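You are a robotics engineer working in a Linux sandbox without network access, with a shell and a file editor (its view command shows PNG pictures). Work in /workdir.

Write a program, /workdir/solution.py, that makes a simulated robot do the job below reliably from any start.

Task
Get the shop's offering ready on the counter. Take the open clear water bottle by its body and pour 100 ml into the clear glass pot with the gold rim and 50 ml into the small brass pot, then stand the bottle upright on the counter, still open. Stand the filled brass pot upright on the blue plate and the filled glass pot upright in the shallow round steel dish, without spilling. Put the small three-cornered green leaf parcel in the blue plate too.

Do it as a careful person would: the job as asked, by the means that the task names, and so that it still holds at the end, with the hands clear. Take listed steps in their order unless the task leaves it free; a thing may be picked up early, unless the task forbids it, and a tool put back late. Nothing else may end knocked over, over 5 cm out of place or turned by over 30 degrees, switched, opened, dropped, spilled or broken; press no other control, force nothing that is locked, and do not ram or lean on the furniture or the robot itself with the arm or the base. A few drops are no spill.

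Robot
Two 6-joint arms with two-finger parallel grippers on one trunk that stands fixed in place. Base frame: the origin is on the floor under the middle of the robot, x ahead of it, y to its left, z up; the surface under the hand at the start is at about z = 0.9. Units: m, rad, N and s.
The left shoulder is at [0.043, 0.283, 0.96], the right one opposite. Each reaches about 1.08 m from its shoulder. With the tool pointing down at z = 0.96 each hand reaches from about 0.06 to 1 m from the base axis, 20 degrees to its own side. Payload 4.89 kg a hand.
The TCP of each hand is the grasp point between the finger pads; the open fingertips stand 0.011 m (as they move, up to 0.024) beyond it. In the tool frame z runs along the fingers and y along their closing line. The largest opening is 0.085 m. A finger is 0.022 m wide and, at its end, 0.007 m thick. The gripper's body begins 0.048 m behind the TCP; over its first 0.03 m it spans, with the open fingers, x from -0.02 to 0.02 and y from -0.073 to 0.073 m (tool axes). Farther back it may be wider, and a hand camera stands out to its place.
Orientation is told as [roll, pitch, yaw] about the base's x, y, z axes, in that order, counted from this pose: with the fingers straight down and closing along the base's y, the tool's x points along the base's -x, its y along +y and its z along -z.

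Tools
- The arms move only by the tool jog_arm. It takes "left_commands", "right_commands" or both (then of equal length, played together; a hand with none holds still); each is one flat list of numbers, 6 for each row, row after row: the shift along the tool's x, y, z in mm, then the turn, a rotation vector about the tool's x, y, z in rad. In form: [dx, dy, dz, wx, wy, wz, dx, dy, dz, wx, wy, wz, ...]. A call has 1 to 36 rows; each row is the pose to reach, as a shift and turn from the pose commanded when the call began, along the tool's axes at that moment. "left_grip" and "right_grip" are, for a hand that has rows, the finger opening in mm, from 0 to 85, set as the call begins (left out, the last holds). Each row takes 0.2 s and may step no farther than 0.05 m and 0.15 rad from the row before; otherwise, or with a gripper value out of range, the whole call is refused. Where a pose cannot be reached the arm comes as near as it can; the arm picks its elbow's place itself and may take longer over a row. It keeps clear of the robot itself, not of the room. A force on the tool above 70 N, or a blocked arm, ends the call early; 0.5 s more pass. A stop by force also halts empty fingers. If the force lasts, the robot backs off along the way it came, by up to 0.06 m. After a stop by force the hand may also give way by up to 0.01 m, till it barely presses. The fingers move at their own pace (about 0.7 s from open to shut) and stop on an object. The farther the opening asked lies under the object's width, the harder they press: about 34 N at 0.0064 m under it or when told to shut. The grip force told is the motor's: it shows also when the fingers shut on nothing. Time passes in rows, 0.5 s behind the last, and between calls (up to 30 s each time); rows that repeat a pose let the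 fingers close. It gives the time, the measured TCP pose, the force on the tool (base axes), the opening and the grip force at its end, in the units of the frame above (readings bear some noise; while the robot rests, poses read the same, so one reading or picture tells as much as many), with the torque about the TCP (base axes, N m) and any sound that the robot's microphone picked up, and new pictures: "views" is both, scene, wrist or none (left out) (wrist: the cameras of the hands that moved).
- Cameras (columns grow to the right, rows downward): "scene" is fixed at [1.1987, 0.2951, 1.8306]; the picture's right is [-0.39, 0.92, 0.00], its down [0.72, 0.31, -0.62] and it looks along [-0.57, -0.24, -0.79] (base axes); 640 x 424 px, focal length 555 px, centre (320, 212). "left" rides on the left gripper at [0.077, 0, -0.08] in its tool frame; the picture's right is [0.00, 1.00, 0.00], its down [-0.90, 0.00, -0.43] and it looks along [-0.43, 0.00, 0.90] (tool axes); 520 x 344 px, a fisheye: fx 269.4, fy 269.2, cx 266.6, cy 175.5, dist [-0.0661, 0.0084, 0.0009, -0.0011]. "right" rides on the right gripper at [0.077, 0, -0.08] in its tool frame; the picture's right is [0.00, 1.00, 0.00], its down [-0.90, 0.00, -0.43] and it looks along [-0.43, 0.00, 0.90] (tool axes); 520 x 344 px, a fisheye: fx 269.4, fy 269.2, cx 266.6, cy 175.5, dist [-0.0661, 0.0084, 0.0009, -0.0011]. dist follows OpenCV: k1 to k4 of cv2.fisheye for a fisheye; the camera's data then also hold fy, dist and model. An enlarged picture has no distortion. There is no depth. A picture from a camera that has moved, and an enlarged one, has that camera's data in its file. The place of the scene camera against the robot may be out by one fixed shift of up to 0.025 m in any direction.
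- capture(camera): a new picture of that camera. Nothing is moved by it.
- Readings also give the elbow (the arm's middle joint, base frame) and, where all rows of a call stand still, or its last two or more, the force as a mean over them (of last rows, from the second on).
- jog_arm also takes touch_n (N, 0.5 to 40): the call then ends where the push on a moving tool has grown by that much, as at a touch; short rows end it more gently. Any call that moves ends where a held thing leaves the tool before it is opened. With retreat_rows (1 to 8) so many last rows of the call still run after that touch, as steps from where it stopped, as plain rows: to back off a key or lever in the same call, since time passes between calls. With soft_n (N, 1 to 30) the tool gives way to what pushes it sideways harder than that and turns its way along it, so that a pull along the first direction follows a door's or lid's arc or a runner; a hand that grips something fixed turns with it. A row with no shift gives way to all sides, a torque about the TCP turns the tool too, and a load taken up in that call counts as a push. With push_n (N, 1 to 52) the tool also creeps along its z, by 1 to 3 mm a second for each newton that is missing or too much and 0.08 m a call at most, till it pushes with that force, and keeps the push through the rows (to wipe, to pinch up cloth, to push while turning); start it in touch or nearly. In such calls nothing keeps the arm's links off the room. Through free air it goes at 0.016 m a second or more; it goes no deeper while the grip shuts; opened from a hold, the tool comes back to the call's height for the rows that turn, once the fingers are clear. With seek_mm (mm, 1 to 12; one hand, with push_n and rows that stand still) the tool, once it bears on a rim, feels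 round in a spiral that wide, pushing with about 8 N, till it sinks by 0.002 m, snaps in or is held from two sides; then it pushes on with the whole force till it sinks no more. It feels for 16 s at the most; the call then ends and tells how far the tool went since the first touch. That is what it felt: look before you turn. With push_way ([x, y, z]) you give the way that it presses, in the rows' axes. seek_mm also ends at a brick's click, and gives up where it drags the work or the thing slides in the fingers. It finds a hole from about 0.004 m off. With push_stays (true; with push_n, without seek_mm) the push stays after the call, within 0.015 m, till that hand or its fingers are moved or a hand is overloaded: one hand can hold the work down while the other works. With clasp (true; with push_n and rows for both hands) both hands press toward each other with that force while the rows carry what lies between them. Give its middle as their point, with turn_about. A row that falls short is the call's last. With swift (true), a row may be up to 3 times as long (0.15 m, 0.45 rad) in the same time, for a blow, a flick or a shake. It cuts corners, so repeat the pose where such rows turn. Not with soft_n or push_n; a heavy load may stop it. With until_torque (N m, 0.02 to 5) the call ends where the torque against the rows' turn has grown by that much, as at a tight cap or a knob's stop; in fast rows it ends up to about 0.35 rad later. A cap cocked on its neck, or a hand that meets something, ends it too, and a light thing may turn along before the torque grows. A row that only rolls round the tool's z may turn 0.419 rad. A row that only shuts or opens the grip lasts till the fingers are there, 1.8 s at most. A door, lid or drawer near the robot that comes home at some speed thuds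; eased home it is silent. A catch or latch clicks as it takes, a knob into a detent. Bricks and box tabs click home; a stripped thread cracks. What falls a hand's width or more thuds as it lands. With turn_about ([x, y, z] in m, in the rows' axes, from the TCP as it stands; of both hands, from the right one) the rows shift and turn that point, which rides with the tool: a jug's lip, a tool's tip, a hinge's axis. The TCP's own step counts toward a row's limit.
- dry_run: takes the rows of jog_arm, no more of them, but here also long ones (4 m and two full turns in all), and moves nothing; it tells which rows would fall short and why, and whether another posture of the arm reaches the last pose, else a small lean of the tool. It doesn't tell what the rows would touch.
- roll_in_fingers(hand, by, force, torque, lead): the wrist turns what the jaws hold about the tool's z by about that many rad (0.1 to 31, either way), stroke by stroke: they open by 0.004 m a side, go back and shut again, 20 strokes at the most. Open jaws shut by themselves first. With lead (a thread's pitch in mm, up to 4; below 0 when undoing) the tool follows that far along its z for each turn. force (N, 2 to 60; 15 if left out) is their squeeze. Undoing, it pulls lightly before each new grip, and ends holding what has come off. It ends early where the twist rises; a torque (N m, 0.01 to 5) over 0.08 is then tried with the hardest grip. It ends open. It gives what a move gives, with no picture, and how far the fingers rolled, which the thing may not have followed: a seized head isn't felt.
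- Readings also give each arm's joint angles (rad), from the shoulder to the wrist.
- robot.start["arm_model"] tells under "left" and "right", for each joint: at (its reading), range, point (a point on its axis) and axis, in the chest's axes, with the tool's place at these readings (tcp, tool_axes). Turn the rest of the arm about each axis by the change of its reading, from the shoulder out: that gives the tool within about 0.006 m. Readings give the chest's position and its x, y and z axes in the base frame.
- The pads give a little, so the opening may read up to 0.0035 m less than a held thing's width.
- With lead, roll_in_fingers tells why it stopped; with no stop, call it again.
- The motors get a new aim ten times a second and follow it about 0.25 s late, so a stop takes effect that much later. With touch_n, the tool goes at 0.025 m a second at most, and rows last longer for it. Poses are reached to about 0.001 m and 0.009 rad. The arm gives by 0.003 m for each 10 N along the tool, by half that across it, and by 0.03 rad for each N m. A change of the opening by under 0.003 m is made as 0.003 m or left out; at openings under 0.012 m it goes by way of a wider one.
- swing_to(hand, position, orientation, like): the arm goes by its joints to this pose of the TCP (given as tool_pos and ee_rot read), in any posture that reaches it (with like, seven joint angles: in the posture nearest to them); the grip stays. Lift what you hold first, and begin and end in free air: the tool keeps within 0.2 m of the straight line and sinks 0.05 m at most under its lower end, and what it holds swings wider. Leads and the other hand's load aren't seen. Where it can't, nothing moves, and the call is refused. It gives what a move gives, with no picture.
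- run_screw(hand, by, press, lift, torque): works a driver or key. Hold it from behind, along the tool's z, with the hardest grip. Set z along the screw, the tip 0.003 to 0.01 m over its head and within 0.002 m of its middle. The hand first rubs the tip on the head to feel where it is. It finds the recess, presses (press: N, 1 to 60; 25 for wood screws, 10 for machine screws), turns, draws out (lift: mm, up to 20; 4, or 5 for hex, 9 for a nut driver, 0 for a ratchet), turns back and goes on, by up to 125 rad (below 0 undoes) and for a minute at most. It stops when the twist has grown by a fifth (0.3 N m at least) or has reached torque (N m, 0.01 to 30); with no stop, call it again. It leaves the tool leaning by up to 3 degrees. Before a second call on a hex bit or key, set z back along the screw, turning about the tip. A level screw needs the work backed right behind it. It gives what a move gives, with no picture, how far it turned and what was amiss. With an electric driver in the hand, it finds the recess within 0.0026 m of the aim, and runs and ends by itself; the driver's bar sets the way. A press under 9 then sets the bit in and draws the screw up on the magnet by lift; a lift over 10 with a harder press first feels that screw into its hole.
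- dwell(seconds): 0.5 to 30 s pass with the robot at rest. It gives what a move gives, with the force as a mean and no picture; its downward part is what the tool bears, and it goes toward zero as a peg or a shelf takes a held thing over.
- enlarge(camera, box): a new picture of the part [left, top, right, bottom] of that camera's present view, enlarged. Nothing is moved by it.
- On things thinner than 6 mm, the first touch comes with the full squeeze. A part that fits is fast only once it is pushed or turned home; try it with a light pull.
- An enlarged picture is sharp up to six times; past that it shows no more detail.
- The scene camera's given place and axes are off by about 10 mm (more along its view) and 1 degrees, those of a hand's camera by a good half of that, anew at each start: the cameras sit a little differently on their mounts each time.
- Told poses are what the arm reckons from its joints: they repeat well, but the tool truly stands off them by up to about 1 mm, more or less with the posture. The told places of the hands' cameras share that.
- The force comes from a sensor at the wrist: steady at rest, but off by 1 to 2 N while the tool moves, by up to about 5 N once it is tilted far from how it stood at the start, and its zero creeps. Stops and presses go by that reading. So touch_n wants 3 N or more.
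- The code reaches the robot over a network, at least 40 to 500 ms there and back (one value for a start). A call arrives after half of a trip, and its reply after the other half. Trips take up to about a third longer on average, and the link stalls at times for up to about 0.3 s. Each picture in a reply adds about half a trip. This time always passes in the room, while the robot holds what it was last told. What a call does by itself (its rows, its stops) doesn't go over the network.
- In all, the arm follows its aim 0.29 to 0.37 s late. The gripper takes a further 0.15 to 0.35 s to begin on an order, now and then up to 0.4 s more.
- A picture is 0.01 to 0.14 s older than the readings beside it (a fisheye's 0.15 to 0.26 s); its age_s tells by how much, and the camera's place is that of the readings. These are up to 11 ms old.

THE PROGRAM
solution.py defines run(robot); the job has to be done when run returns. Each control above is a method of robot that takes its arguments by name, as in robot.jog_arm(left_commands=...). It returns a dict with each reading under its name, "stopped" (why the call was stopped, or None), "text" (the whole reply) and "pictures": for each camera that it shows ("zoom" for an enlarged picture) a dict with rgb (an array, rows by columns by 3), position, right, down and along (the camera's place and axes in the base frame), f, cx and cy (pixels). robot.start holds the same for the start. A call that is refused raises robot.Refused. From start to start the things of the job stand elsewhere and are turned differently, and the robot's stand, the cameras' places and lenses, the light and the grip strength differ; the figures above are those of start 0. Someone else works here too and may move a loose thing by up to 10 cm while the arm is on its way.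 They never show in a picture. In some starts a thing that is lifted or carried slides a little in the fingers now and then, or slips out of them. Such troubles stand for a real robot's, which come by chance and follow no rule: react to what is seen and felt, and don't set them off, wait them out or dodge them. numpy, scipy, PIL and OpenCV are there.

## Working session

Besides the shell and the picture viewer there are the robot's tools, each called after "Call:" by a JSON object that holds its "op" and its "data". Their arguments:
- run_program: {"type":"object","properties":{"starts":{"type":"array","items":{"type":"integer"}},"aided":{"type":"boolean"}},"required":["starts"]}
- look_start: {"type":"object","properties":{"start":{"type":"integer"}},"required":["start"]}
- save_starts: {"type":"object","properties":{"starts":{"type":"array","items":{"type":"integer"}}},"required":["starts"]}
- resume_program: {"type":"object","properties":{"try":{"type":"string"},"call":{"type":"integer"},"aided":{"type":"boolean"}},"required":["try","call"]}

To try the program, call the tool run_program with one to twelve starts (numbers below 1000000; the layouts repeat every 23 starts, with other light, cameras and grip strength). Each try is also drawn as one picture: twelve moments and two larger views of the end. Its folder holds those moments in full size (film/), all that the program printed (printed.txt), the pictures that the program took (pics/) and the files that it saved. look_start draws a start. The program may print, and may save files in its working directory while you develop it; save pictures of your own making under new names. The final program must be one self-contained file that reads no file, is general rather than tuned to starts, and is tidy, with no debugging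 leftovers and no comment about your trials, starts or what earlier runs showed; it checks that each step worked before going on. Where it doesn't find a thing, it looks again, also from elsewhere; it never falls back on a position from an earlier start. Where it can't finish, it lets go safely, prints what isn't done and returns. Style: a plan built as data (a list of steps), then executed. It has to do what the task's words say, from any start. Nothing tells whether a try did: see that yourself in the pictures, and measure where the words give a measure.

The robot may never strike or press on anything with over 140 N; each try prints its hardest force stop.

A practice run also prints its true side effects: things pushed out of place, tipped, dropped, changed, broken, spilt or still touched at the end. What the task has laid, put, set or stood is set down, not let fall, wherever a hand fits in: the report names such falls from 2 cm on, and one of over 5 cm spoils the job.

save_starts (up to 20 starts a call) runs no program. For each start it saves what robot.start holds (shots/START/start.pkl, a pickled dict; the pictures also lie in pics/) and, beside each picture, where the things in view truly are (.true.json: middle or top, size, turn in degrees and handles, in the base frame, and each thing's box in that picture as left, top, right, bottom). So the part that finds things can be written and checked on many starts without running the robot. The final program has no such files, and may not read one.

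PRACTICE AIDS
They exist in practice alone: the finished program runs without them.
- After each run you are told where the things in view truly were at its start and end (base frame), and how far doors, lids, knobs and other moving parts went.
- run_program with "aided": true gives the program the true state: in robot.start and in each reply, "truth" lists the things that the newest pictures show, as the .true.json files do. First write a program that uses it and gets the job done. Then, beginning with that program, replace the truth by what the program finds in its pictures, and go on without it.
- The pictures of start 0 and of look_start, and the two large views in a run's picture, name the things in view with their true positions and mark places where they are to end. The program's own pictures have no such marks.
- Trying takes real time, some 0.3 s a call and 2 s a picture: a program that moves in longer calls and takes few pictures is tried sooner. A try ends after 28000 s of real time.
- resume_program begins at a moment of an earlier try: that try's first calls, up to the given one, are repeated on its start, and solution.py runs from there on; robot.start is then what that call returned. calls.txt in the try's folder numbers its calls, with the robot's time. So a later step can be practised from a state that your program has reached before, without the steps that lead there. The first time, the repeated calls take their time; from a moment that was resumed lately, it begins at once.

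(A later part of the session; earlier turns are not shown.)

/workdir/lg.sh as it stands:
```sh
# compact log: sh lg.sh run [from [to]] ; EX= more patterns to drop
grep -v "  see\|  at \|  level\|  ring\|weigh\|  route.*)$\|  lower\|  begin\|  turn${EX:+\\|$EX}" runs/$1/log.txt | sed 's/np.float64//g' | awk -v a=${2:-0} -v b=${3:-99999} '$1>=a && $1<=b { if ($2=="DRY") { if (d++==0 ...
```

```bash
cd /workdir; awk '/STEP stand the brass/{f=1} f' runs/015_start1006/log.txt | sed 's/np.float64//g' | cut -c1-110 | head -150
```

```text
 231.7 STEP stand the brass pot on the plate
 231.7   see brass pot scene q0.96 [ 0 -1  1]  #190
 231.7   see plate left q1.00 [ 0  1 -1]  #191
 231.7   see plate scene q1.00 [ 1 -3  2]  #192
 231.7   route right [ 0.4  -0.42  1.3 ] (3, (1.3))
 239.2   route left [0.66 0.21 1.  ] (3, (1.301))
 245.7   see brass pot left q0.85 [0 0 0]  #198
 245.7   see brass pot right q0.75 [ 4  6 -4]  #199
 254.5   lower False [0.6582 0.2052 0.943 ]
 258.2 SEIZED left brass pot 0.0564 22.4
 258.2   see parcel left q0.58 [-4  1  2]  #204
 258.2   see bottle right q0.92 [-3 -2  3]  #205
 258.2   route left [0.65 0.28 0.95] (3, (0.953))
 262.1   see plate scene q0.08 [18  7  3] REJECT #211
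 262.1   see plate left q0.04 [-25  40  -8] REJECT #212
 262.1   see plate scene q0.04 [-12  23   8] REJECT #213
 262.1   see plate scene q0.06 [ 18 -61  50] REJECT #214
 262.1 SEARCH ['plate'] missing ['plate']
 262.1   route right [0.39 0.2  1.12] (3, (1.3))
 270.9   see plate scene q0.62 [5 1 1]  #220
 270.9 SEARCH ['plate'] missing []
 270.9   route left [0.61 0.47 0.98] (3, (0.98))
 278.9   lower True [0.6096 0.4653 0.9534]
 278.9   see plate left q0.00 [0 0 0] REJECT #224
 278.9   see plate scene q0.00 [0 0 0] REJECT #225
 278.9 UNCONFIRMED plate
 278.9   see plate scene q0.75 [-6 36  2]  #229
 278.9 SEARCH ['plate'] missing []
 283.0   see plate scene q0.73 [ 1 -2  1]  #231
 283.0   see plate scene q0.73 [ 0 -2  1]  #232
 283.0   route left [0.6  0.63 0.98] (3, (0.98))
 288.4   lower True [0.5995 0.6314 0.9762]
 288.4   see plate left q0.02 [ 6 18  0] REJECT #236
 288.4   see plate scene q0.00 [0 0 0] REJECT #237
 288.4 UNCONFIRMED plate
 288.4   see plate left q0.69 [2 8 0]  #241
 288.4   see plate scene q0.88 [4 2 3]  #242
 288.4 SEARCH ['plate'] missing []
 292.8   see plate left q0.71 [0 0 0]  #244
 292.8   see plate left q0.71 [0 0 0]  #245
 292.8   see plate scene q0.81 [ 2 -6  4]  #246
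 292.8   route left [0.6  0.73 0.98] (3, (0.98))
 299.0   lower True [0.6051 0.7328 0.9591]
 299.0   see plate scene q0.81 [ 2 -5  3]  #250
 303.6   see brass pot left q0.77 [-4 -2  1]  #253
 303.6   see brass pot scene q0.60 [-34 106 -68] REJECT #254
 303.6 STEP stand the glass pot in the dish
 303.6   see glass pot scene q0.97 [-1  1  0]  #255
 303.6   see dish scene q0.78 [-10   5 -29]  #256
 303.6   route left [0.4  0.42 1.3 ] (3, (1.3))
 310.0   route right [ 0.61 -0.23  1.03] (3, (1.125))
 316.5   see glass pot right q1.00 [-1 -1  0]  #262
 316.5   see glass pot left q0.97 [0 0 0]  #263
 325.2   lower False [ 0.6063 -0.2339  0.971 ]
 328.9 SEIZED right glass pot 0.0632 22.1
 328.9   see dish right q0.63 [ 1 -2 -3]  #268
 328.9   see bottle left q0.86 [-1  2  2]  #269
 328.9   route right [ 0.64 -0.33  0.98] (3, (0.981))
 332.5   see dish scene q0.33 [ 5 -9 -2] REJECT #272
 332.5   see dish scene q0.41 [ 11 -15   8] REJECT #276
 332.5   see dish right q0.24 [ 3 -6 -3] REJECT #277
 332.5   see dish left q0.28 [ 20 -40 -26] REJECT #278
 332.5   see dish scene q0.24 [ -4  -4 -20] REJECT #279
 332.5   see dish scene q0.18 [ -8 -13  -7] REJECT #280
 332.5   see dish right q0.24 [-8 -4 -2] REJECT #281
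 332.5   see dish right q0.18 [ 11 -10   1] REJECT #282
 332.5   see dish scene q0.00 [0 0 0] REJECT #283
 332.5   see dish left q0.17 [ 10 -22 -23] REJECT #284
 332.5 SEARCH ['dish'] missing ['dish']
 332.5   route left [ 0.77 -0.12  1.12] (4, (1.3))
 344.7   see dish scene q0.37 [  0  -8 -22] REJECT #287
 344.7   see dish left q0.46 [  2 -25 -13] REJECT #288
 344.7   see dish scene q0.39 [  5 -15   8] REJECT #292
 344.7   see dish left q0.41 [ 0 -7 -4] REJECT #293
 344.7   see dish left q0.16 [-3 -2  1] REJECT #294
 344.7   see dish scene q0.10 [  3  15 -12] REJECT #295
 344.7   see dish left q0.22 [-19 -13  -3] REJECT #296
 344.7   see dish scene q0.18 [18  0 -1] REJECT #297
 344.7   see dish right q0.13 [-4  8  0] REJECT #298
 344.7   see dish scene q0.12 [ 5 -6  7] REJECT #299
 344.7 SEARCH ['dish'] missing ['dish']
 344.7   see dish scene q0.42 [ -3 -13 -26] REJECT #303
 344.7   see dish left q0.42 [ 1 -8 -4] REJECT #304
 344.7   see dish left q0.23 [-12 -16  -7] REJECT #305
 344.7   see dish scene q0.20 [-20  -1   0] REJECT #306
 344.7   see dish left q0.36 [-5 -3  2] REJECT #307
 344.7   see dish scene q0.22 [  3   2 -18] REJECT #308
 344.7   see dish left q0.14 [-2  1  5] REJECT #309
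 344.7   see dish scene q0.07 [ 9  3 14] REJECT #310
 344.7 SEARCH ['dish'] missing ['dish']
 344.7 PRINT stand the glass pot in the dish: the dish is not to be found
 344.7   see dish scene q0.38 [ -1  -7 -26]  #311
 344.7   see dish left q0.40 [5 6 2]  #312
 344.7   see dish scene q0.40 [ -1  -7 -26] REJECT #313
 344.7   see dish left q0.45 [  2 -26 -14] REJECT #314
 344.7   see dish scene q0.48 [  0 -11  -2] REJECT #318
 344.7   see dish left q0.42 [ 0 -7 -4] REJECT #319
 344.7   see dish left q0.16 [-4  2  3] REJECT #320
 344.7   see dish scene q0.10 [ 4 13 -2] REJECT #321
 344.7   see dish left q0.21 [-19 -14  -3] REJECT #322
 344.7   see dish scene q0.17 [18  0 -1] REJECT #323
 344.7   see dish right q0.14 [-4  8  0] REJECT #324
 344.7   see dish scene q0.13 [ 4 -6  7] REJECT #325
 344.7 SEARCH ['dish'] missing ['dish']
 344.7   route left [ 0.77 -0.12  1.12] (3, (1.121))
 364.1   see dish scene q0.40 [ -1  -7 -24] REJECT #328
 364.1   see dish left q0.43 [ 3 -1 -3] REJECT #329
 364.1   see dish scene q0.38 [  4 -15   7] REJECT #333
 364.1   see dish left q0.49 [ -4 -13  -6] REJECT #334
 364.1   see dish left q0.16 [ -4 -12  -2] REJECT #335
 364.1   see dish scene q0.12 [  1  16 -13] REJECT #336
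 364.1   see dish left q0.23 [-18 -11  -2] REJECT #337
 364.1   see dish scene q0.10 [ 10  15 -10] REJECT #338
 364.1   see dish right q0.15 [-4  8  0] REJECT #339
 364.1   see dish scene q0.13 [ 6 -6 11] REJECT #340
 364.1 SEARCH ['dish'] missing ['dish']
 364.1   see dish scene q0.41 [ -3 -13 -26] REJECT #344
 364.1   see dish left q0.49 [  0 -28 -12] REJECT #345
 364.1   see dish left q0.38 [  1 -11  -3] REJECT #346
 364.1   see dish scene q0.21 [  3   2 -20] REJECT #347
 364.1   see dish left q0.27 [ -9 -14  -7] REJECT #348
 364.1   see dish scene q0.21 [-20  -2   0] REJECT #349
 364.1 SEARCH ['dish'] missing ['dish']
 364.1 PRINT stand the glass pot in the dish: the dish is not to be found
 364.1   see dish scene q0.40 [ -1  -7 -27]  #350
 364.1   see dish left q0.43 [ 3 -1 -3]  #351
 364.1   see dish right q0.41 [-3 -8 -9]  #352
 364.1 UNCONFIRMED dish
 364.1   see dish scene q0.38 [  4 -15   6] REJECT #356
 364.1   see dish left q0.48 [ -1 -28 -13] REJECT #357
 364.1   see dish left q0.16 [ -4 -12  -1] REJECT #358
 364.1   see dish scene q0.10 [ 2 14 -7] REJECT #359
 364.1   see dish left q0.21 [-12 -13  -1] REJECT #360
 364.1   see dish scene q0.12 [  6  19 -21] REJECT #361
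 364.1   see dish right q0.14 [-4  6  1] REJECT #362
 364.1   see dish scene q0.14 [ 4 -6  6] REJECT #363
 364.1 SEARCH ['dish'] missing ['dish']
 364.1   see dish scene q0.38 [  0  -8 -21] REJECT #364
 364.1   see dish left q0.43 [ 3 -1 -3] REJECT #365
 364.1   see dish scene q0.38 [  5 -15   8] REJECT #369
 364.1   see dish left q0.57 [ -4 -16  -7]  #370
 364.1 SEARCH ['dish'] missing []
 364.1   route right [ 0.68 -0.44  1.  ] (3, (1.004))
 389.4   lower True [ 0.681  -0.4374  0.9819]
 389.4   see dish right q0.30 [ 17 -14  -6]  #374
 389.4   see dish left q0.26 [-20  -9  -5] REJECT #375
 389.4   see dish scene q0.29 [-32  19 -53] REJECT #376
 389.4 UNCONFIRMED dish
 389.4   see dish scene q0.49 [ -1  -4 -10] REJECT #380
 389.4   see dish right q0.23 [-11  18   9] REJECT #381
```

View /workdir/runs/015_start1006/film.png

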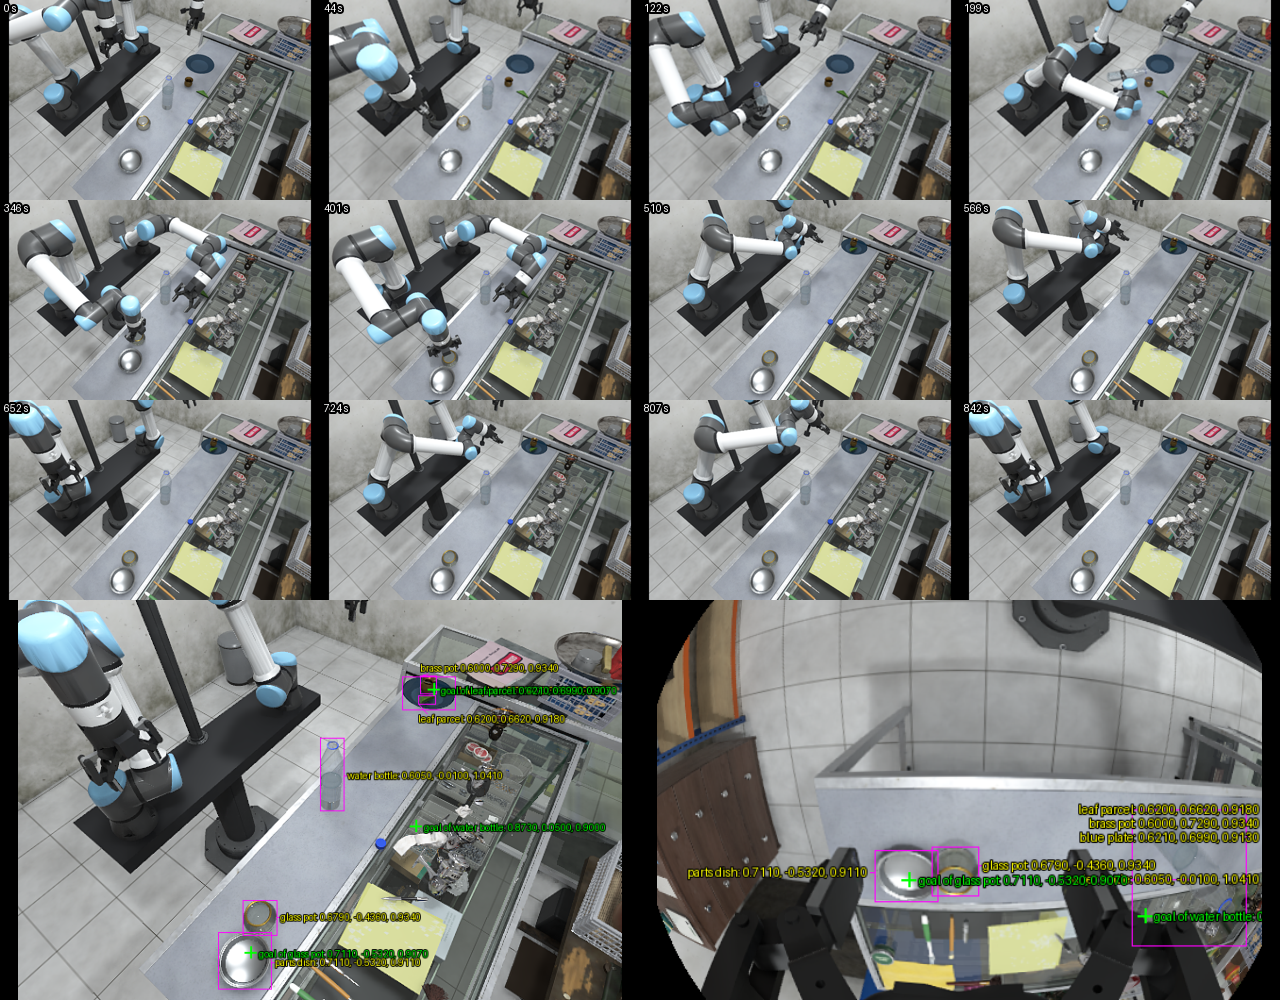

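```bash
cd /workdir && ls && wc -l src/*.py
```

```text
build.sh
dev.py
dev.sh
ed.py
exp1.py
exp2.py
exp3.py
exp4.py
exp5.py
exp6.py
exp7.py
lg.sh
lib.py
mont.py
pics
rl.py
runs
shots
sol.py
solution.py
src
start0
t1.py
t10.py
t11.py
t12.py
t13.py
t14.py
t15.py
t16.py
t17.py
t18.py
t19.py
t2.py
t20.py
t21.py
t22.py
t23.py
t24.py
t3.py
t4.py
t5.py
t6.py
t7.py
t8.py
t9.py
view
views.pkl
x_common.py
x_debug.py
  108 src/a_head.py
   54 src/b_things.py
  249 src/c_vision.py
  230 src/d_arms.py
  156 src/e_water.py
  252 src/f_eyes.py
  244 src/g_planner.py
  453 src/h_job.py
 1746 total
```

```bash
cd /workdir && cat src/h_job.py
```

```text
# ---------------------------------------------------------------------------------------------
# The job
# ---------------------------------------------------------------------------------------------

MEASURES = {"glass pot": 100.0, "brass pot": 50.0}
VESSELS = {"brass pot": "plate", "glass pot": "dish", "parcel": "plate"}
SHORTFALL = 3.5         # ml; a pour that is shorter than this is topped up
STILL = 0.005           # a thing that is seen this close to its place has not been moved

# The left hand's poses for finding the things: x, y, z, bearing and dip; the right hand mirrors them.
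SURVEY = [(0.53, 0.24, 1.34, 0.0, np.pi / 2), (0.60, 0.42, 1.29, -1.5, 1.4),
          (0.45, 0.50, 1.30, 0.0, np.pi / 2), (0.62, 0.16, 1.32, 0.8, np.pi / 2)]


class Job:
    """The steps of the job. Each can be run again after a trouble, and checks its own result."""

    def __init__(self, robot):
        self.link = Link(robot)
        self.hands = {side: Hand(self.link, side) for side in SIDES}
        self.eyes = Eyes(self.link, self.hands)
        self.planner = Planner(self.hands, self.eyes)
        self.places = self.eyes.places
        self.volume = None
        self.poured = dict.fromkeys(MEASURES, 0.0)
        self.fallen = set()

    # Moving and looking

    def holder(self, name):
        return next((hand for hand in self.hands.values() if hand.held == name), None)

    def go(self, hand, goal):
        """Take a hand to a pose; if the other one is in the way, it makes room."""
        if hand.pose.gap(goal)[0] < 0.01 and hand.pose.gap(goal)[1] < 0.05:
            return hand.move(goal)
        corners = self.planner.route(hand, goal)
        other = self.planner.other(hand)
        if corners is None and not other.held:
            other.move(*self.planner.route(other, rest_pose(other.side)) or [])
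            corners = self.planner.route(hand, goal)
        if corners is None:
            raise Trouble(f"there is no free way for the {hand.side} hand")
        hand.move(*corners)

    def rest(self, hand):
        self.go(hand, rest_pose(hand.side))

    def watch(self, hand, sights, avoid):
        """Put a free hand where its camera has these sights, clear of the spheres to avoid."""
        for pose in self.planner.lookout(hand, sights, avoid):
            corners = self.planner.route(hand, pose)
            if corners:
                return hand.move(*corners)
        self.rest(hand)

    def find(self, name):
        """See where a thing is now: at its place, round about, from elsewhere, or anywhere."""
        eyes = self.eyes
        if eyes.look(name) or not eyes.search([name]):
            return
        free = [hand for hand in self.hands.values() if not hand.held]
        for hand in sorted(free, key=lambda hand: -hand.pose.p[2]):
            others = self.planner.other(hand).spheres()
            blockers = eyes.blockers(name == "bottle", but=hand)
            self.watch(hand, [(mark_points(name, self.places[name]), blockers)], others)
            if eyes.look(name) or not eyes.search([name]) or not eyes.search([name], WORK_AREA):
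                return
        raise Trouble(f"the {name} is not to be found")

    def stayed(self, name, hand):
        """Look at a thing; tells whether it and the hand are still as they were planned for."""
        place, tool = self.places[name], hand.pose
        self.find(name)
        distance, angle = place.gap(self.places[name])
        return distance < STILL and angle < 0.15 and tool.gap(hand.pose)[0] < STILL

    def glance(self, start, goal):
        """Look again at the things along a way, as far as they are in view."""
        for name, place in list(self.places.items()):
            near = segment_gap(place.p, start * [1, 1, 0] + place.p[2] * UP,
                               goal * [1, 1, 0] + place.p[2] * UP) < 0.2 + KINDS[name].radius
            if (near and self.eyes.cameras_for(mark_points(name, place), name == "bottle")
                    and not self.eyes.confirm(name)):
                self.eyes.search([name])

    # Taking and letting go

    def choose(self, options, what):
        cost, choice = min(options, key=lambda option: option[0])
        if cost >= NO_WAY:
            raise Trouble(f"no way was found to {what}")
        return choice

    def seize(self, hand, name, hold):
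        """Shut the fingers on a thing and lift it a little."""
        hand.grip(0.0)
        if not hand.grips(name):
            raise Trouble(f"the fingers did not get the {name}")
        hand.held, hand.hold, hand.origin = name, hold, self.places[name]
        self.eyes.forget(name)
        hand.move(self.carrying(hand, hand.load.at_height(hand.origin.p[2])))
        if not hand.grips(name):
            raise Trouble(f"the {name} slipped")

    def carrying(self, hand, place):
        """The tool's pose with its load just above a place."""
        return place.shifted(GRIPS[hand.held].carry * UP) @ hand.hold.inverse()

    def land(self, hand, place):
        """Lower the load by touch onto a place below it."""
        depth = hand.load.p[2] - place.p[2]
        free = depth - GRIPS[hand.held].carry + 0.003
        if not hand.lower(depth + 0.015, free) or not hand.grips(hand.held):
            raise Trouble(f"the {hand.held} did not come to stand")

    def let_go(self, hand, place):
        name, landed = hand.held, hand.load.at_height(place.p[2])
        hand.grip(GRIPS[name].opening)
        hand.held = None
        self.eyes.forget(name, landed)
        self.draw_back(hand)

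    def set_down(self, hand, place):
        self.go(hand, self.carrying(hand, place))
        if hand.held == "bottle":
            self.eyes.check_hold(hand)
            hand.move(self.carrying(hand, place))
        self.land(hand, place)
        self.let_go(hand, place)

    def draw_back(self, hand):
        """Take the open fingers away from what stands between them."""
        tool = hand.pose
        ahead = tool.R @ UP
        shift = 0.07 * UP if ahead[2] < -0.8 else -BOTTLE_APPROACH * unit(ahead * [1, 1, 0])
        hand.move(tool.shifted(shift))

    def recover(self):
        """After a trouble: note what has been lost, and free the empty hands."""
        for hand in self.hands.values():
            if hand.held and not hand.grips(hand.held):
                fallen = hand.load
                self.eyes.forget(hand.held, standing(fallen.at_height(COUNTER_Z).p))
                self.fallen.add(hand.held)
                hand.held = None
            if not hand.held and hand.pose.p[2] < COUNTER_Z + 0.14:
                hand.grip(OPEN)
                self.draw_back(hand)

    def give_up(self):
        """Set down what is held where it was taken from, and take the hands away."""
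        for hand in self.hands.values():
            if hand.held == "bottle":
                self.stand_bottle()
            elif hand.held:
                self.set_down(hand, hand.origin)
        for hand in self.hands.values():
            self.rest(hand)

    # The bottle

    def take_bottle(self):
        """Take the bottle with the hand that is best placed for the pours still to do."""
        planner = self.planner
        self.find("bottle")
        self.volume = self.eyes.volume(self.places["bottle"])
        if self.volume is None:
            hand = self.hands["left" if self.places["bottle"].p[1] > 0 else "right"]
            self.watch(hand, [(shore_points(self.places["bottle"], 0.15), self.eyes.blockers(True, hand))],
                       planner.other(hand).spheres())
            raise Trouble("the water level is not to be seen")
        due = {pot: MEASURES[pot] - self.poured[pot] for pot in MEASURES}
        due = [(pot, amount) for pot, amount in due.items() if amount > SHORTFALL]
        options = []
        for hand in self.hands.values():
            costs = [planner.stance(hand, BOTTLE_HOLD, pot, self.volume, amount)[0] for pot, amount in due]
            options.append((planner.bottle_grasp(hand)[0] + costs[0] + min(sum(costs[1:]), 8), hand))
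        hand = self.choose(options, "pour")
        self.rest(planner.other(hand))
        hand.grip(OPEN)
        for _ in range(4):
            bearing = self.choose([planner.bottle_grasp(hand)], "take the bottle")
            grasp = standing(self.places["bottle"].p, bearing) @ BOTTLE_HOLD.inverse()
            self.go(hand, grasp.shifted(-BOTTLE_APPROACH * heading(bearing)))
            if self.stayed("bottle", hand):
                hand.move(standing(self.places["bottle"].p, bearing) @ BOTTLE_HOLD.inverse())
                self.seize(hand, "bottle", BOTTLE_HOLD)
                return hand
        raise Trouble("the bottle does not stay in its place")

    def gauge(self, hand, bottle):
        """Hold the bottle at an upright pose; gives the millilitres in it, or None."""
        hand.move(bottle @ hand.hold.inverse())
        self.eyes.check_hold(hand)
        hand.move(bottle @ hand.hold.inverse())
        return self.eyes.volume(hand.load, np.interp(
            self.volume, [upright_volume(0.05), upright_volume(0.2)], [0.05, 0.2]))

    def rim(self, pot):
        return self.places[pot].p + KINDS[pot].height * UP

    def face(self, hand, pot, amount):
        """Bring the upright bottle before a pot, with the other hand's camera on both."""
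        other = self.planner.other(hand)
        for _ in range(4):
            self.find(pot)
            self.glance(hand.pose.p, self.places[pot].p)
            cost, stance = self.planner.stance(hand, hand.hold, pot, self.volume, amount)
            if cost >= NO_WAY:
                self.stand_bottle()
                raise Trouble(f"the {hand.side} hand cannot pour into the {pot}")
            brim = brim_tilt(self.volume)
            bottles = [stance.bottle(self.rim(pot), tilt) for tilt in np.linspace(0, brim + 0.1, 9)]
            tools = [bottle @ hand.hold.inverse() for bottle in bottles]
            upright, tilted = (hand.spheres([tools[i]], loaded=False) for i in (0, -1))
            sights = [(mark_points("bottle", bottles[0]), upright),
                      (shore_points(bottles[0], 0.15), upright),
                      (mark_points("bottle", bottles[-1]), tilted),
                      (mark_points(pot, self.places[pot]), hand.spheres([tools[-1]]))]
            self.watch(other, sights, hand.spheres(sampled([hand.pose, tools[0]])[::4] + tools))
            if self.stayed(pot, hand):
                self.go(hand, tools[0])
                if not hand.can_follow(tools):
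                    raise Trouble(f"the {hand.side} arm cannot tilt the bottle there")
                if self.stayed(pot, hand):
                    return stance
        raise Trouble(f"the {pot} does not stay in its place")

    def tilt(self, hand, stance, rim, goal):
        """Turn the bottle along a stance, from its present tilt to another."""
        start = hand.tilt
        tilts = start + (goal - start) * np.r_[eased(int(abs(goal - start) / 0.065) + 2), 1.0]
        hand.follow([stance.bottle(rim, tilt) @ hand.hold.inverse() for tilt in tilts])

    def aim(self, hand, stance, pot, rim, tilt):
        """With the lip above the pot, see the two again and set it right."""
        for _ in range(4):
            self.eyes.check_hold(hand)
            if not self.eyes.confirm(pot):
                raise Trouble(f"the {pot} is no longer under the bottle")
            goal = stance.bottle(rim, tilt)
            miss = length(goal.apply(LIP) - hand.load.apply(LIP))
            hand.move(goal @ hand.hold.inverse())
            if miss < 0.004:
                return
        raise Trouble("the bottle keeps sliding in the fingers")

    def meter_out(self, hand, stance, rim, meter, wanted):
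        """Tilt, hold still and weigh until the wanted amount is about to be reached; tilt back."""
        link = self.link

        def play(tilts, still=0):
            """Go through tilts after some rows at rest; gives the time at which they began."""
            poses = [stance.bottle(rim, tilt) @ hand.hold.inverse() for tilt in tilts]
            stopped = hand.play([hand.pose] * still + poses)
            if stopped:
                raise Trouble(stopped)
            return link.time - SETTLE_SECONDS - len(tilts) * ROW_SECONDS

        hand.weigh()
        meter.begin(link.time, hand.tilt)
        delays, turned = [], -np.inf
        for _ in range(60):
            before, force = link.time, hand.weigh()
            delays.append(link.time - before - WEIGH_SECONDS)
            delay = np.median(delays)
            meter.weigh(link.time - WEIGH_SECONDS / 2, hand.tilt, force)
            left = meter.seconds_left(link.time + delay, wanted)
            if left >= FORESIGHT and link.time - turned > BLIND_SECONDS:
                tilt = meter.next_tilt(link.time + delay, wanted)
                if tilt > meter.tilt + LEAST_TURN:
                    meter.turn(play([(meter.tilt + tilt) / 2, tilt]), hand.tilt)
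                    turned = link.time
                    left = meter.seconds_left(link.time + delay, wanted)
            if left < WEIGH_SECONDS + delay + ROW_SECONDS:
                break
        back = meter.tilt - BACK_STEP * np.array([1, 2, 2.5, 2.5, 2.5])
        meter.stop(play(back, still=round(min(left, 2.0) / ROW_SECONDS)))

    def pour(self, pot):
        """Pour a pot's measure; the water level in the bottle tells whether it is complete."""
        hand = self.holder("bottle")
        if hand and hand.hold.gap(BOTTLE_HOLD)[1] > 0.2:
            self.stand_bottle()
        hand = self.holder("bottle") or self.take_bottle()
        earlier = self.poured[pot]
        wanted = MEASURES[pot] - earlier
        stance = self.face(hand, pot, wanted)
        rim = self.rim(pot)
        upright = stance.bottle(rim, 0.0)
        before = self.gauge(hand, upright)
        full = before or self.volume
        meter = Meter(full)
        for _ in range(4):
            ready = brim_tilt(np.mean(meter.volume)) - 0.06
            try:
                self.tilt(hand, stance, rim, ready)
                self.aim(hand, stance, pot, rim, ready)
                self.meter_out(hand, stance, rim, meter, wanted)
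            finally:
                self.poured[pot] = earlier + np.mean(meter.poured)
                self.volume = full - np.mean(meter.poured)
                if hand.grips("bottle"):
                    self.tilt(hand, stance, rim, 0.0)
            after = self.gauge(hand, upright)
            if before and after:
                meter.gauge(before - after)
            self.poured[pot] = earlier + np.mean(meter.poured)
            self.volume = full - np.mean(meter.poured)
            if self.poured[pot] > MEASURES[pot] - SHORTFALL:
                return
        raise Trouble(f"the {pot} holds only {self.poured[pot]:.0f} ml")

    def stand_bottle(self):
        hand = self.holder("bottle")
        if hand:
            self.glance(hand.pose.p, hand.origin.p)
            ways = [(self.places[name].p, self.places[vessel].p) for name, vessel in VESSELS.items()]
            spot = self.choose([self.planner.bottle_spot(hand, ways)], "stand the bottle")
            self.rest(self.planner.other(hand))
            self.set_down(hand, spot)
        self.find("bottle")

    # The pots and the parcel

    def take(self, name):
        """Take a thing from above, with the hand that is best placed to bring it to its vessel."""
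        planner = self.planner
        self.find(VESSELS[name])
        for _ in range(4):
            options = []
            for hand in self.hands.values():
                cost, hold = planner.top_grasp(hand, name)
                options.append((cost + planner.seat(hand, name, hold, VESSELS[name])[0], (hand, hold)))
            hand, hold = self.choose(options, f"take the {name}")
            self.rest(planner.other(hand))
            self.go(hand, (self.places[name] @ hold.inverse()).shifted(HOVER * UP))
            hand.grip(GRIPS[name].opening)
            if self.stayed(name, hand):
                grasp = self.places[name] @ hold.inverse()
                hand.move(grasp.shifted(HOVER * UP))
                if hand.lower(HOVER) and hand.pose.p[2] > grasp.p[2] + 0.004:
                    raise Trouble(f"the fingers met something above the {name}")
                self.seize(hand, name, hold)
                return hand
        raise Trouble(f"the {name} does not stay in its place")

    def bring(self, hand, name):
        """Carry a thing low to its vessel, over the rim and down; gives the seat that it is on."""
        vessel = VESSELS[name]
        reach = KINDS[vessel].radius + KINDS[name].radius + 0.012
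        rim = COUNTER_Z + KINDS[vessel].height
        for _ in range(4):
            centre, load = self.places[vessel].p, hand.load
            self.glance(load.p, centre)
            seat = self.choose([self.planner.seat(hand, name, hand.hold, vessel)], f"set the {name} down")
            away = (load.p - centre) * [1, 1, 0]
            gate = self.carrying(hand, Pose(centre + reach * unit(away), seat.R))
            if length(away) > reach + 0.01 and self.planner.room(hand, [gate])[0][0] > 0.005:
                self.go(hand, gate)
            if length(self.places[vessel].p - centre) < STILL and self.stayed(vessel, hand):
                self.go(hand, self.carrying(hand, seat.at_height(rim)))
                self.land(hand, seat)
                if not self.eyes.confirm(vessel):
                    self.eyes.search([vessel])
                if length(self.places[vessel].p - centre) < 2 * STILL:
                    return seat
                hand.move(self.carrying(hand, hand.load.at_height(rim)))
        raise Trouble(f"the {vessel} does not stay in its place")

    def is_put(self, name):
        vessel = VESSELS[name]
        self.find(name)
        return self.planner.lies_in(name, vessel, 0.02 if vessel == "dish" else 0.07)

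    def put(self, name):
        if self.holder(name) or not self.is_put(name):
            hand = self.holder(name) or self.take(name)
            self.let_go(hand, self.bring(hand, name))
            if not self.is_put(name):
                raise Trouble(f"the {name} is not in the {VESSELS[name]}")

    # First and last

    def survey(self):
        """Find all the things from above; seeing them from several sides calibrates the cameras."""
        for hand in self.hands.values():
            hand.move(hand.pose.at_height(SURVEY[0][2]))
        for index, (x, y, z, bearing, dip) in enumerate(SURVEY):
            for side, sign in SIDES.items():
                self.go(self.hands[side], Pose(np.array([x, sign * y, z]), tool_axes(sign * bearing, dip)))
            unseen = [name for name in KINDS if name not in self.places or not self.eyes.look(name, most=3)]
            if unseen:
                self.eyes.search(unseen, WORK_AREA)
            missing = [name for name in KINDS if name not in self.places and name != "cap"]
            if index and not missing:
                self.eyes.tolerance = 0.004
                return self.planner.mark_counter()
        raise Trouble("not found: " + ", ".join(missing))

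    def finish(self):
        """Take the hands away and see that everything is still as it should be."""
        for name in VESSELS:
            for hand in self.hands.values():
                if not hand.held:
                    self.rest(hand)
            self.put(name)
        self.find("bottle")
        for hand in self.hands.values():
            self.rest(hand)


Step = namedtuple("Step", "title action arguments", defaults=[()])
PLAN = [
    Step("find the things", Job.survey),
    Step("pour 100 ml into the glass pot", Job.pour, ["glass pot"]),
    Step("pour 50 ml into the brass pot", Job.pour, ["brass pot"]),
    Step("stand the bottle on the counter", Job.stand_bottle),
    Step("stand the brass pot on the plate", Job.put, ["brass pot"]),
    Step("stand the glass pot in the dish", Job.put, ["glass pot"]),
    Step("put the parcel in the plate", Job.put, ["parcel"]),
    Step("clear the hands and check the offering", Job.finish),
]
ATTEMPTS = 5


def carry_out(job, step):
    """Run a step, again with other choices after each trouble; tells whether it worked."""
    for attempt in range(ATTEMPTS):
        job.planner.whim = 1.0 * attempt
        try:
            if attempt:
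                job.recover()
            step.action(job, *step.arguments)
            return True
        except Trouble as trouble:
            print(f"{step.title}: {trouble}")
    return False


def run(robot):
    job = Job(robot)
    for index, step in enumerate(PLAN):
        if not carry_out(job, step):
            carry_out(job, Step("let go", lambda job: (job.recover(), job.give_up())))
            print("Not done: " + "; ".join(later.title for later in PLAN[index:]))
            return
    print("Done: " + ", ".join(f"{job.poured[pot]:.0f} ml in the {pot}" for pot in MEASURES))
    for name in sorted(job.fallen - {"parcel"}):
        print(f"The {name} slipped out of the fingers on the way and may have lost water")
```

```bash
cd /workdir && cat src/f_eyes.py
```

```text
# ---------------------------------------------------------------------------------------------
# Looking
# ---------------------------------------------------------------------------------------------

CAMERAS = ("scene", "left", "right")
MOUNT_ERRORS = np.repeat([[0.014, 0.012], [0.006, 0.007], [0.006, 0.007]], 3, 1)    # m, rad
BEARING_ERROR = 0.0006
NUDGE = 0.13            # how far round about a thing is sought that has left its place

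# A thing's mark as one camera saw it: `point` is in the camera's frame, `axes` in the base frame.
Sighting = namedtuple("Sighting", "camera told point range_error axes")


@dataclass
class Landmark:
    """The mark of a thing for as long as it stays in one place."""
    point: np.ndarray
    sightings: list = field(default_factory=list)


def miss_function(sightings):
    """A function of mounts and points: how far these miss the sightings, in standard errors."""
    cameras = [CAMERAS.index(sighting.camera) for sighting in sightings]
    eyes = np.array([sighting.told.p for sighting in sightings])
    axes = np.array([sighting.told.R for sighting in sightings])
    seen = np.array([sighting.point for sighting in sightings])
    errors = np.array([sighting.range_error for sighting in sightings]) * length(seen)
    rays = unit(seen)

    def misses(mounts, points):
        turns = Rotation.from_rotvec(mounts[:, 3:]).as_matrix()[cameras]
        local = np.einsum("nij,ni->nj", axes, points - eyes) - mounts[cameras, :3]
        off = np.einsum("nij,ni->nj", turns, local) - seen
        beyond = np.sum(off * rays, -1)
        return np.c_[(off - beyond[:, None] * rays) / BEARING_ERROR, beyond / errors]

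    return misses


def seen_share(view, points, spheres):
    """The share of the points that a camera shows past the spheres."""
    eye = view.pose.p
    spheres = spheres[length(spheres[:, :3] - eye) > spheres[:, 3]]
    rays, centres = points - eye, spheres[:, :3] - eye
    shares = np.clip(rays @ centres.T / length(rays)[:, None] ** 2, 0, 1)
    clear = np.all(length(shares[..., None] * rays[:, None] - centres) > spheres[:, 3], 1)
    return np.mean(clear & view.shows(points, border=6))


def mark_points(name, pose):
    return pose.apply(circle(*KINDS[name].mark, 16))


def slid(hold, angle, slide):
    """The bottle's pose in the tool after it has turned between the pads and slid along itself."""
    return Pose(np.zeros(3), turn(angle * Y)) @ hold @ standing(slide * UP)


def shore_points(bottle, level):
    return bottle.apply(circle(BORE[0], level, 16))


class Eyes:
    """Finds the things, keeps their places, and calibrates the cameras by them."""

    def __init__(self, link, hands):
        self.link, self.hands = link, hands
        self.corrections = np.zeros((3, 6))
        self.mounts = {camera: standing(np.zeros(3)) for camera in CAMERAS}
        pictures = link.readings["pictures"]
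        self.first = {camera: Picture(camera, pictures[camera], self.mounts) for camera in CAMERAS}
        self.rides = {side: hands[side].pose.inverse() @ self.first[side].told for side in hands}
        self.tolerance = 0.03       # a thing seen farther than this from its place has moved
        self.landmarks = []
        self.current = {}           # the landmark of each thing that stands where it was seen
        self.places = {}            # the pose of each thing that is not held

    def view(self, camera, tool=None):
        """A camera as it stands now, or at another pose of its hand; the pixels are old."""
        view = copy(self.first[camera])
        if camera in self.hands:
            view.told = (tool or self.hands[camera].pose) @ self.rides[camera]
        return view

    def capture(self, camera):
        reply = self.link.call("capture", camera=camera)
        return Picture(camera, reply["pictures"][camera], self.mounts)

    def enlarge(self, camera, centre, radius):
        view = self.view(camera)
        half = max(radius * view.pixels_per_metre(centre), 36)
        half *= np.array([1.5 if camera == "scene" else 1.0, 1.0])
        middle = view.project(centre)
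        box = np.r_[np.maximum(middle - half, 0), np.minimum(middle + half, view.rgb.shape[1::-1])]
        reply = self.link.call("enlarge", camera=camera, box=[int(side) for side in box])
        return Picture(camera, reply["pictures"]["zoom"], self.mounts)

    def blockers(self, on_bottle=False, but=None):
        """Spheres over what may hide a thing; the bottle does not hide itself."""
        spheres = [hand.spheres(loaded=not on_bottle) for hand in self.hands.values() if hand is not but]
        if "bottle" in self.places and not on_bottle:
            spheres.append(thing_spheres("bottle", self.places["bottle"]))
        return np.concatenate(spheres)

    def cameras_for(self, points, on_bottle=False, least=0.6):
        """The cameras that have the points in plain view, the best one first."""
        spheres = self.blockers(on_bottle)
        views = {camera: self.view(camera) for camera in CAMERAS}
        shares = {camera: seen_share(view, points, spheres) for camera, view in views.items()
                  if unit(view.pose.p - points[0])[2] > (0.1 if on_bottle else 0.35)}
        return sorted((camera for camera in shares if shares[camera] >= least), key=lambda camera:
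                      length(views[camera].pose.p - points[0]) / shares[camera] ** 4)

    def sight(self, camera, name, place, least_quality=None):
        """Look closely for a thing at a place; gives the sighting and its mark's place, or None."""
        kind = KINDS[name]
        reach = 0.012 + self.tolerance
        picture = self.enlarge(camera, place + kind.middle, kind.radius + reach + 0.005)
        fit = detect(picture, name, place, reach)
        eye, mark = picture.pose.p, fit.pose.apply(kind.middle)
        point = eye + (mark - eye) * (place[2] + kind.mark[1] - eye[2]) / (mark - eye)[2]
        slack = 2 * self.tolerance + 4 * kind.range_error * length(point - eye)
        if (fit.quality < (least_quality or kind.least_quality) or length(mark - point) > slack
                or length(point - place - kind.middle) > 0.06):
            return None
        seen = picture.pose.inverse().apply(mark)
        return Sighting(camera, picture.told, seen, kind.range_error, fit.pose.R), point

    def confirm(self, name):
        """Whether a thing, which may be hidden in part, is still at its place."""
        place = self.places[name]
        for camera in self.cameras_for(mark_points(name, place), name == "bottle", least=0.25):
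            found = self.sight(camera, name, place.p, least_quality=0.3)
            if found and length(found[1] - place.apply(KINDS[name].middle)) < 0.006:
                return True
        return False

    def look(self, name, place=None, most=2):
        """Look at a thing's place with up to `most` cameras; tells whether it was seen there."""
        place = self.places[name].p if place is None else place
        found = []
        for camera in self.cameras_for(mark_points(name, standing(place)), name == "bottle"):
            if len(found) < most:
                found += filter(None, [self.sight(camera, name, place)])
        if found:
            self.record(name, [sighting for sighting, _ in found], found[0][1])
        return bool(found)

    def search(self, names, area=None):
        """Seek things in new pictures, in an area or round their places; gives those not found."""
        pictures = [self.capture(camera) for camera in CAMERAS]
        missing = []
        for name in names:
            x, y, z = self.places[name].p if name in self.places else (0, 0, COUNTER_Z)
            within = area or (x - NUDGE, x + NUDGE, y - NUDGE, y + NUDGE)
            places = candidates(pictures, name, within, z, slack=self.tolerance / 3, count=4)
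            if not any(self.look(name, place, most=3) for place in places if self.vacant(name, place)):
                missing.append(name)
        return missing

    def vacant(self, name, place):
        """Whether a place is not taken by another thing that could pass for this one."""
        double = {"dish": "plate", "glass pot": "brass pot", "brass pot": "glass pot"}.get(name)
        return double not in self.places or length(self.places[double].p - place) > 0.04

    def record(self, name, sightings, point):
        landmark = self.current.get(name)
        staying = []
        if landmark:
            misses = miss_function(sightings)(self.corrections, landmark.point)
            staying = [sighting for sighting, miss in zip(sightings, misses)
                       if length(miss[:3]) * BEARING_ERROR < self.tolerance]
        if not staying:
            landmark = self.current[name] = Landmark(point)
            self.landmarks.append(landmark)
        sightings = staying or sightings
        landmark.sightings += [new for new in sightings if all(
            length(new.told.p - old.told.p) > 0.01 for old in landmark.sightings)]
        self.places[name] = Pose(point, sightings[0].axes)
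        self.calibrate()

    def calibrate(self):
        """Fit the cameras' mounts and the landmarks' places to all the sightings."""
        owners = [i for i, landmark in enumerate(self.landmarks) for _ in landmark.sightings]
        misses = miss_function([s for landmark in self.landmarks for s in landmark.sightings])
        points = np.array([landmark.point for landmark in self.landmarks])

        def unpack(values):
            return values[:18].reshape(3, 6), np.c_[values[18:].reshape(-1, 2), points[:, 2]]

        def residuals(values):
            corrections, marks = unpack(values)
            return np.r_[misses(corrections, marks[owners]).ravel(),
                         (corrections / MOUNT_ERRORS).ravel()]

        start = np.r_[self.corrections.ravel(), points[:, :2].ravel()]
        self.corrections, points = unpack(least_squares(
            residuals, start, loss="soft_l1", f_scale=1.5, x_scale=1e-3, max_nfev=12).x)
        for camera, correction in zip(CAMERAS, self.corrections):
            self.mounts[camera] = Pose(correction[:3], turn(correction[3:]))
        for landmark, point in zip(self.landmarks, points):
            landmark.point = point
        for name, landmark in self.current.items():
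            self.places[name] = Pose(landmark.point - KINDS[name].middle, self.places[name].R)

    def forget(self, name, place=None):
        """A thing has been picked up, or let go at about `place`."""
        self.current.pop(name, None)
        self.places.pop(name, None)
        if place:
            self.places[name] = place

    def sight_ring(self, camera, hand):
        """Find the ring on the neck of the held bottle, which may have turned or slid."""
        tool = hand.pose
        picture = self.enlarge(camera, (tool @ hand.hold).apply(KINDS["bottle"].middle), 0.06)
        guesses = [tool @ slid(hand.hold, angle, slide) for angle, slide
                   in product(np.arange(-0.27, 0.27, 0.009), np.arange(-6, 5) * 0.002)]
        centre, quality = match_ring(picture, guesses)
        seen = picture.pose.inverse().apply(centre)
        return Sighting(camera, picture.told, seen, 1.0, None) if quality > 0.22 else None

    def check_hold(self, hand):
        """Measure anew how the bottle sits in the fingers."""
        tool, ring = hand.pose, KINDS["bottle"].middle
        cameras = self.cameras_for(mark_points("bottle", tool @ hand.hold), on_bottle=True)
        sightings = list(filter(None, (self.sight_ring(camera, hand) for camera in cameras)))
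        if not sightings:
            raise Trouble("the neck of the held bottle is not to be seen")
        misses = miss_function(sightings)

        def residuals(values):
            point = (tool @ slid(hand.hold, *values)).apply(ring)
            return np.r_[misses(self.corrections, point).ravel(), values / [0.05, 0.004]]

        hand.hold = slid(hand.hold, *least_squares(residuals, np.zeros(2), x_scale=[0.01, 0.001]).x)

    def volume(self, bottle, expected=0.15):
        """Millilitres in the upright bottle by its water level, or None if that is not seen."""
        volumes, weights = [], []
        for camera in self.cameras_for(shore_points(bottle, expected), on_bottle=True, least=0.4):
            picture = self.enlarge(camera, bottle.apply(expected * UP), 0.07)
            level, quality = water_level(picture, bottle)
            if quality > 0.42:
                steepness = unit(picture.pose.p - bottle.apply(level * UP))[2]
                volumes.append(upright_volume(level))
                weights.append((1 - steepness ** 2) ** 2)
        if not volumes or np.ptp(volumes) > 25:
            return None
        return float(np.average(volumes, weights=weights))
```

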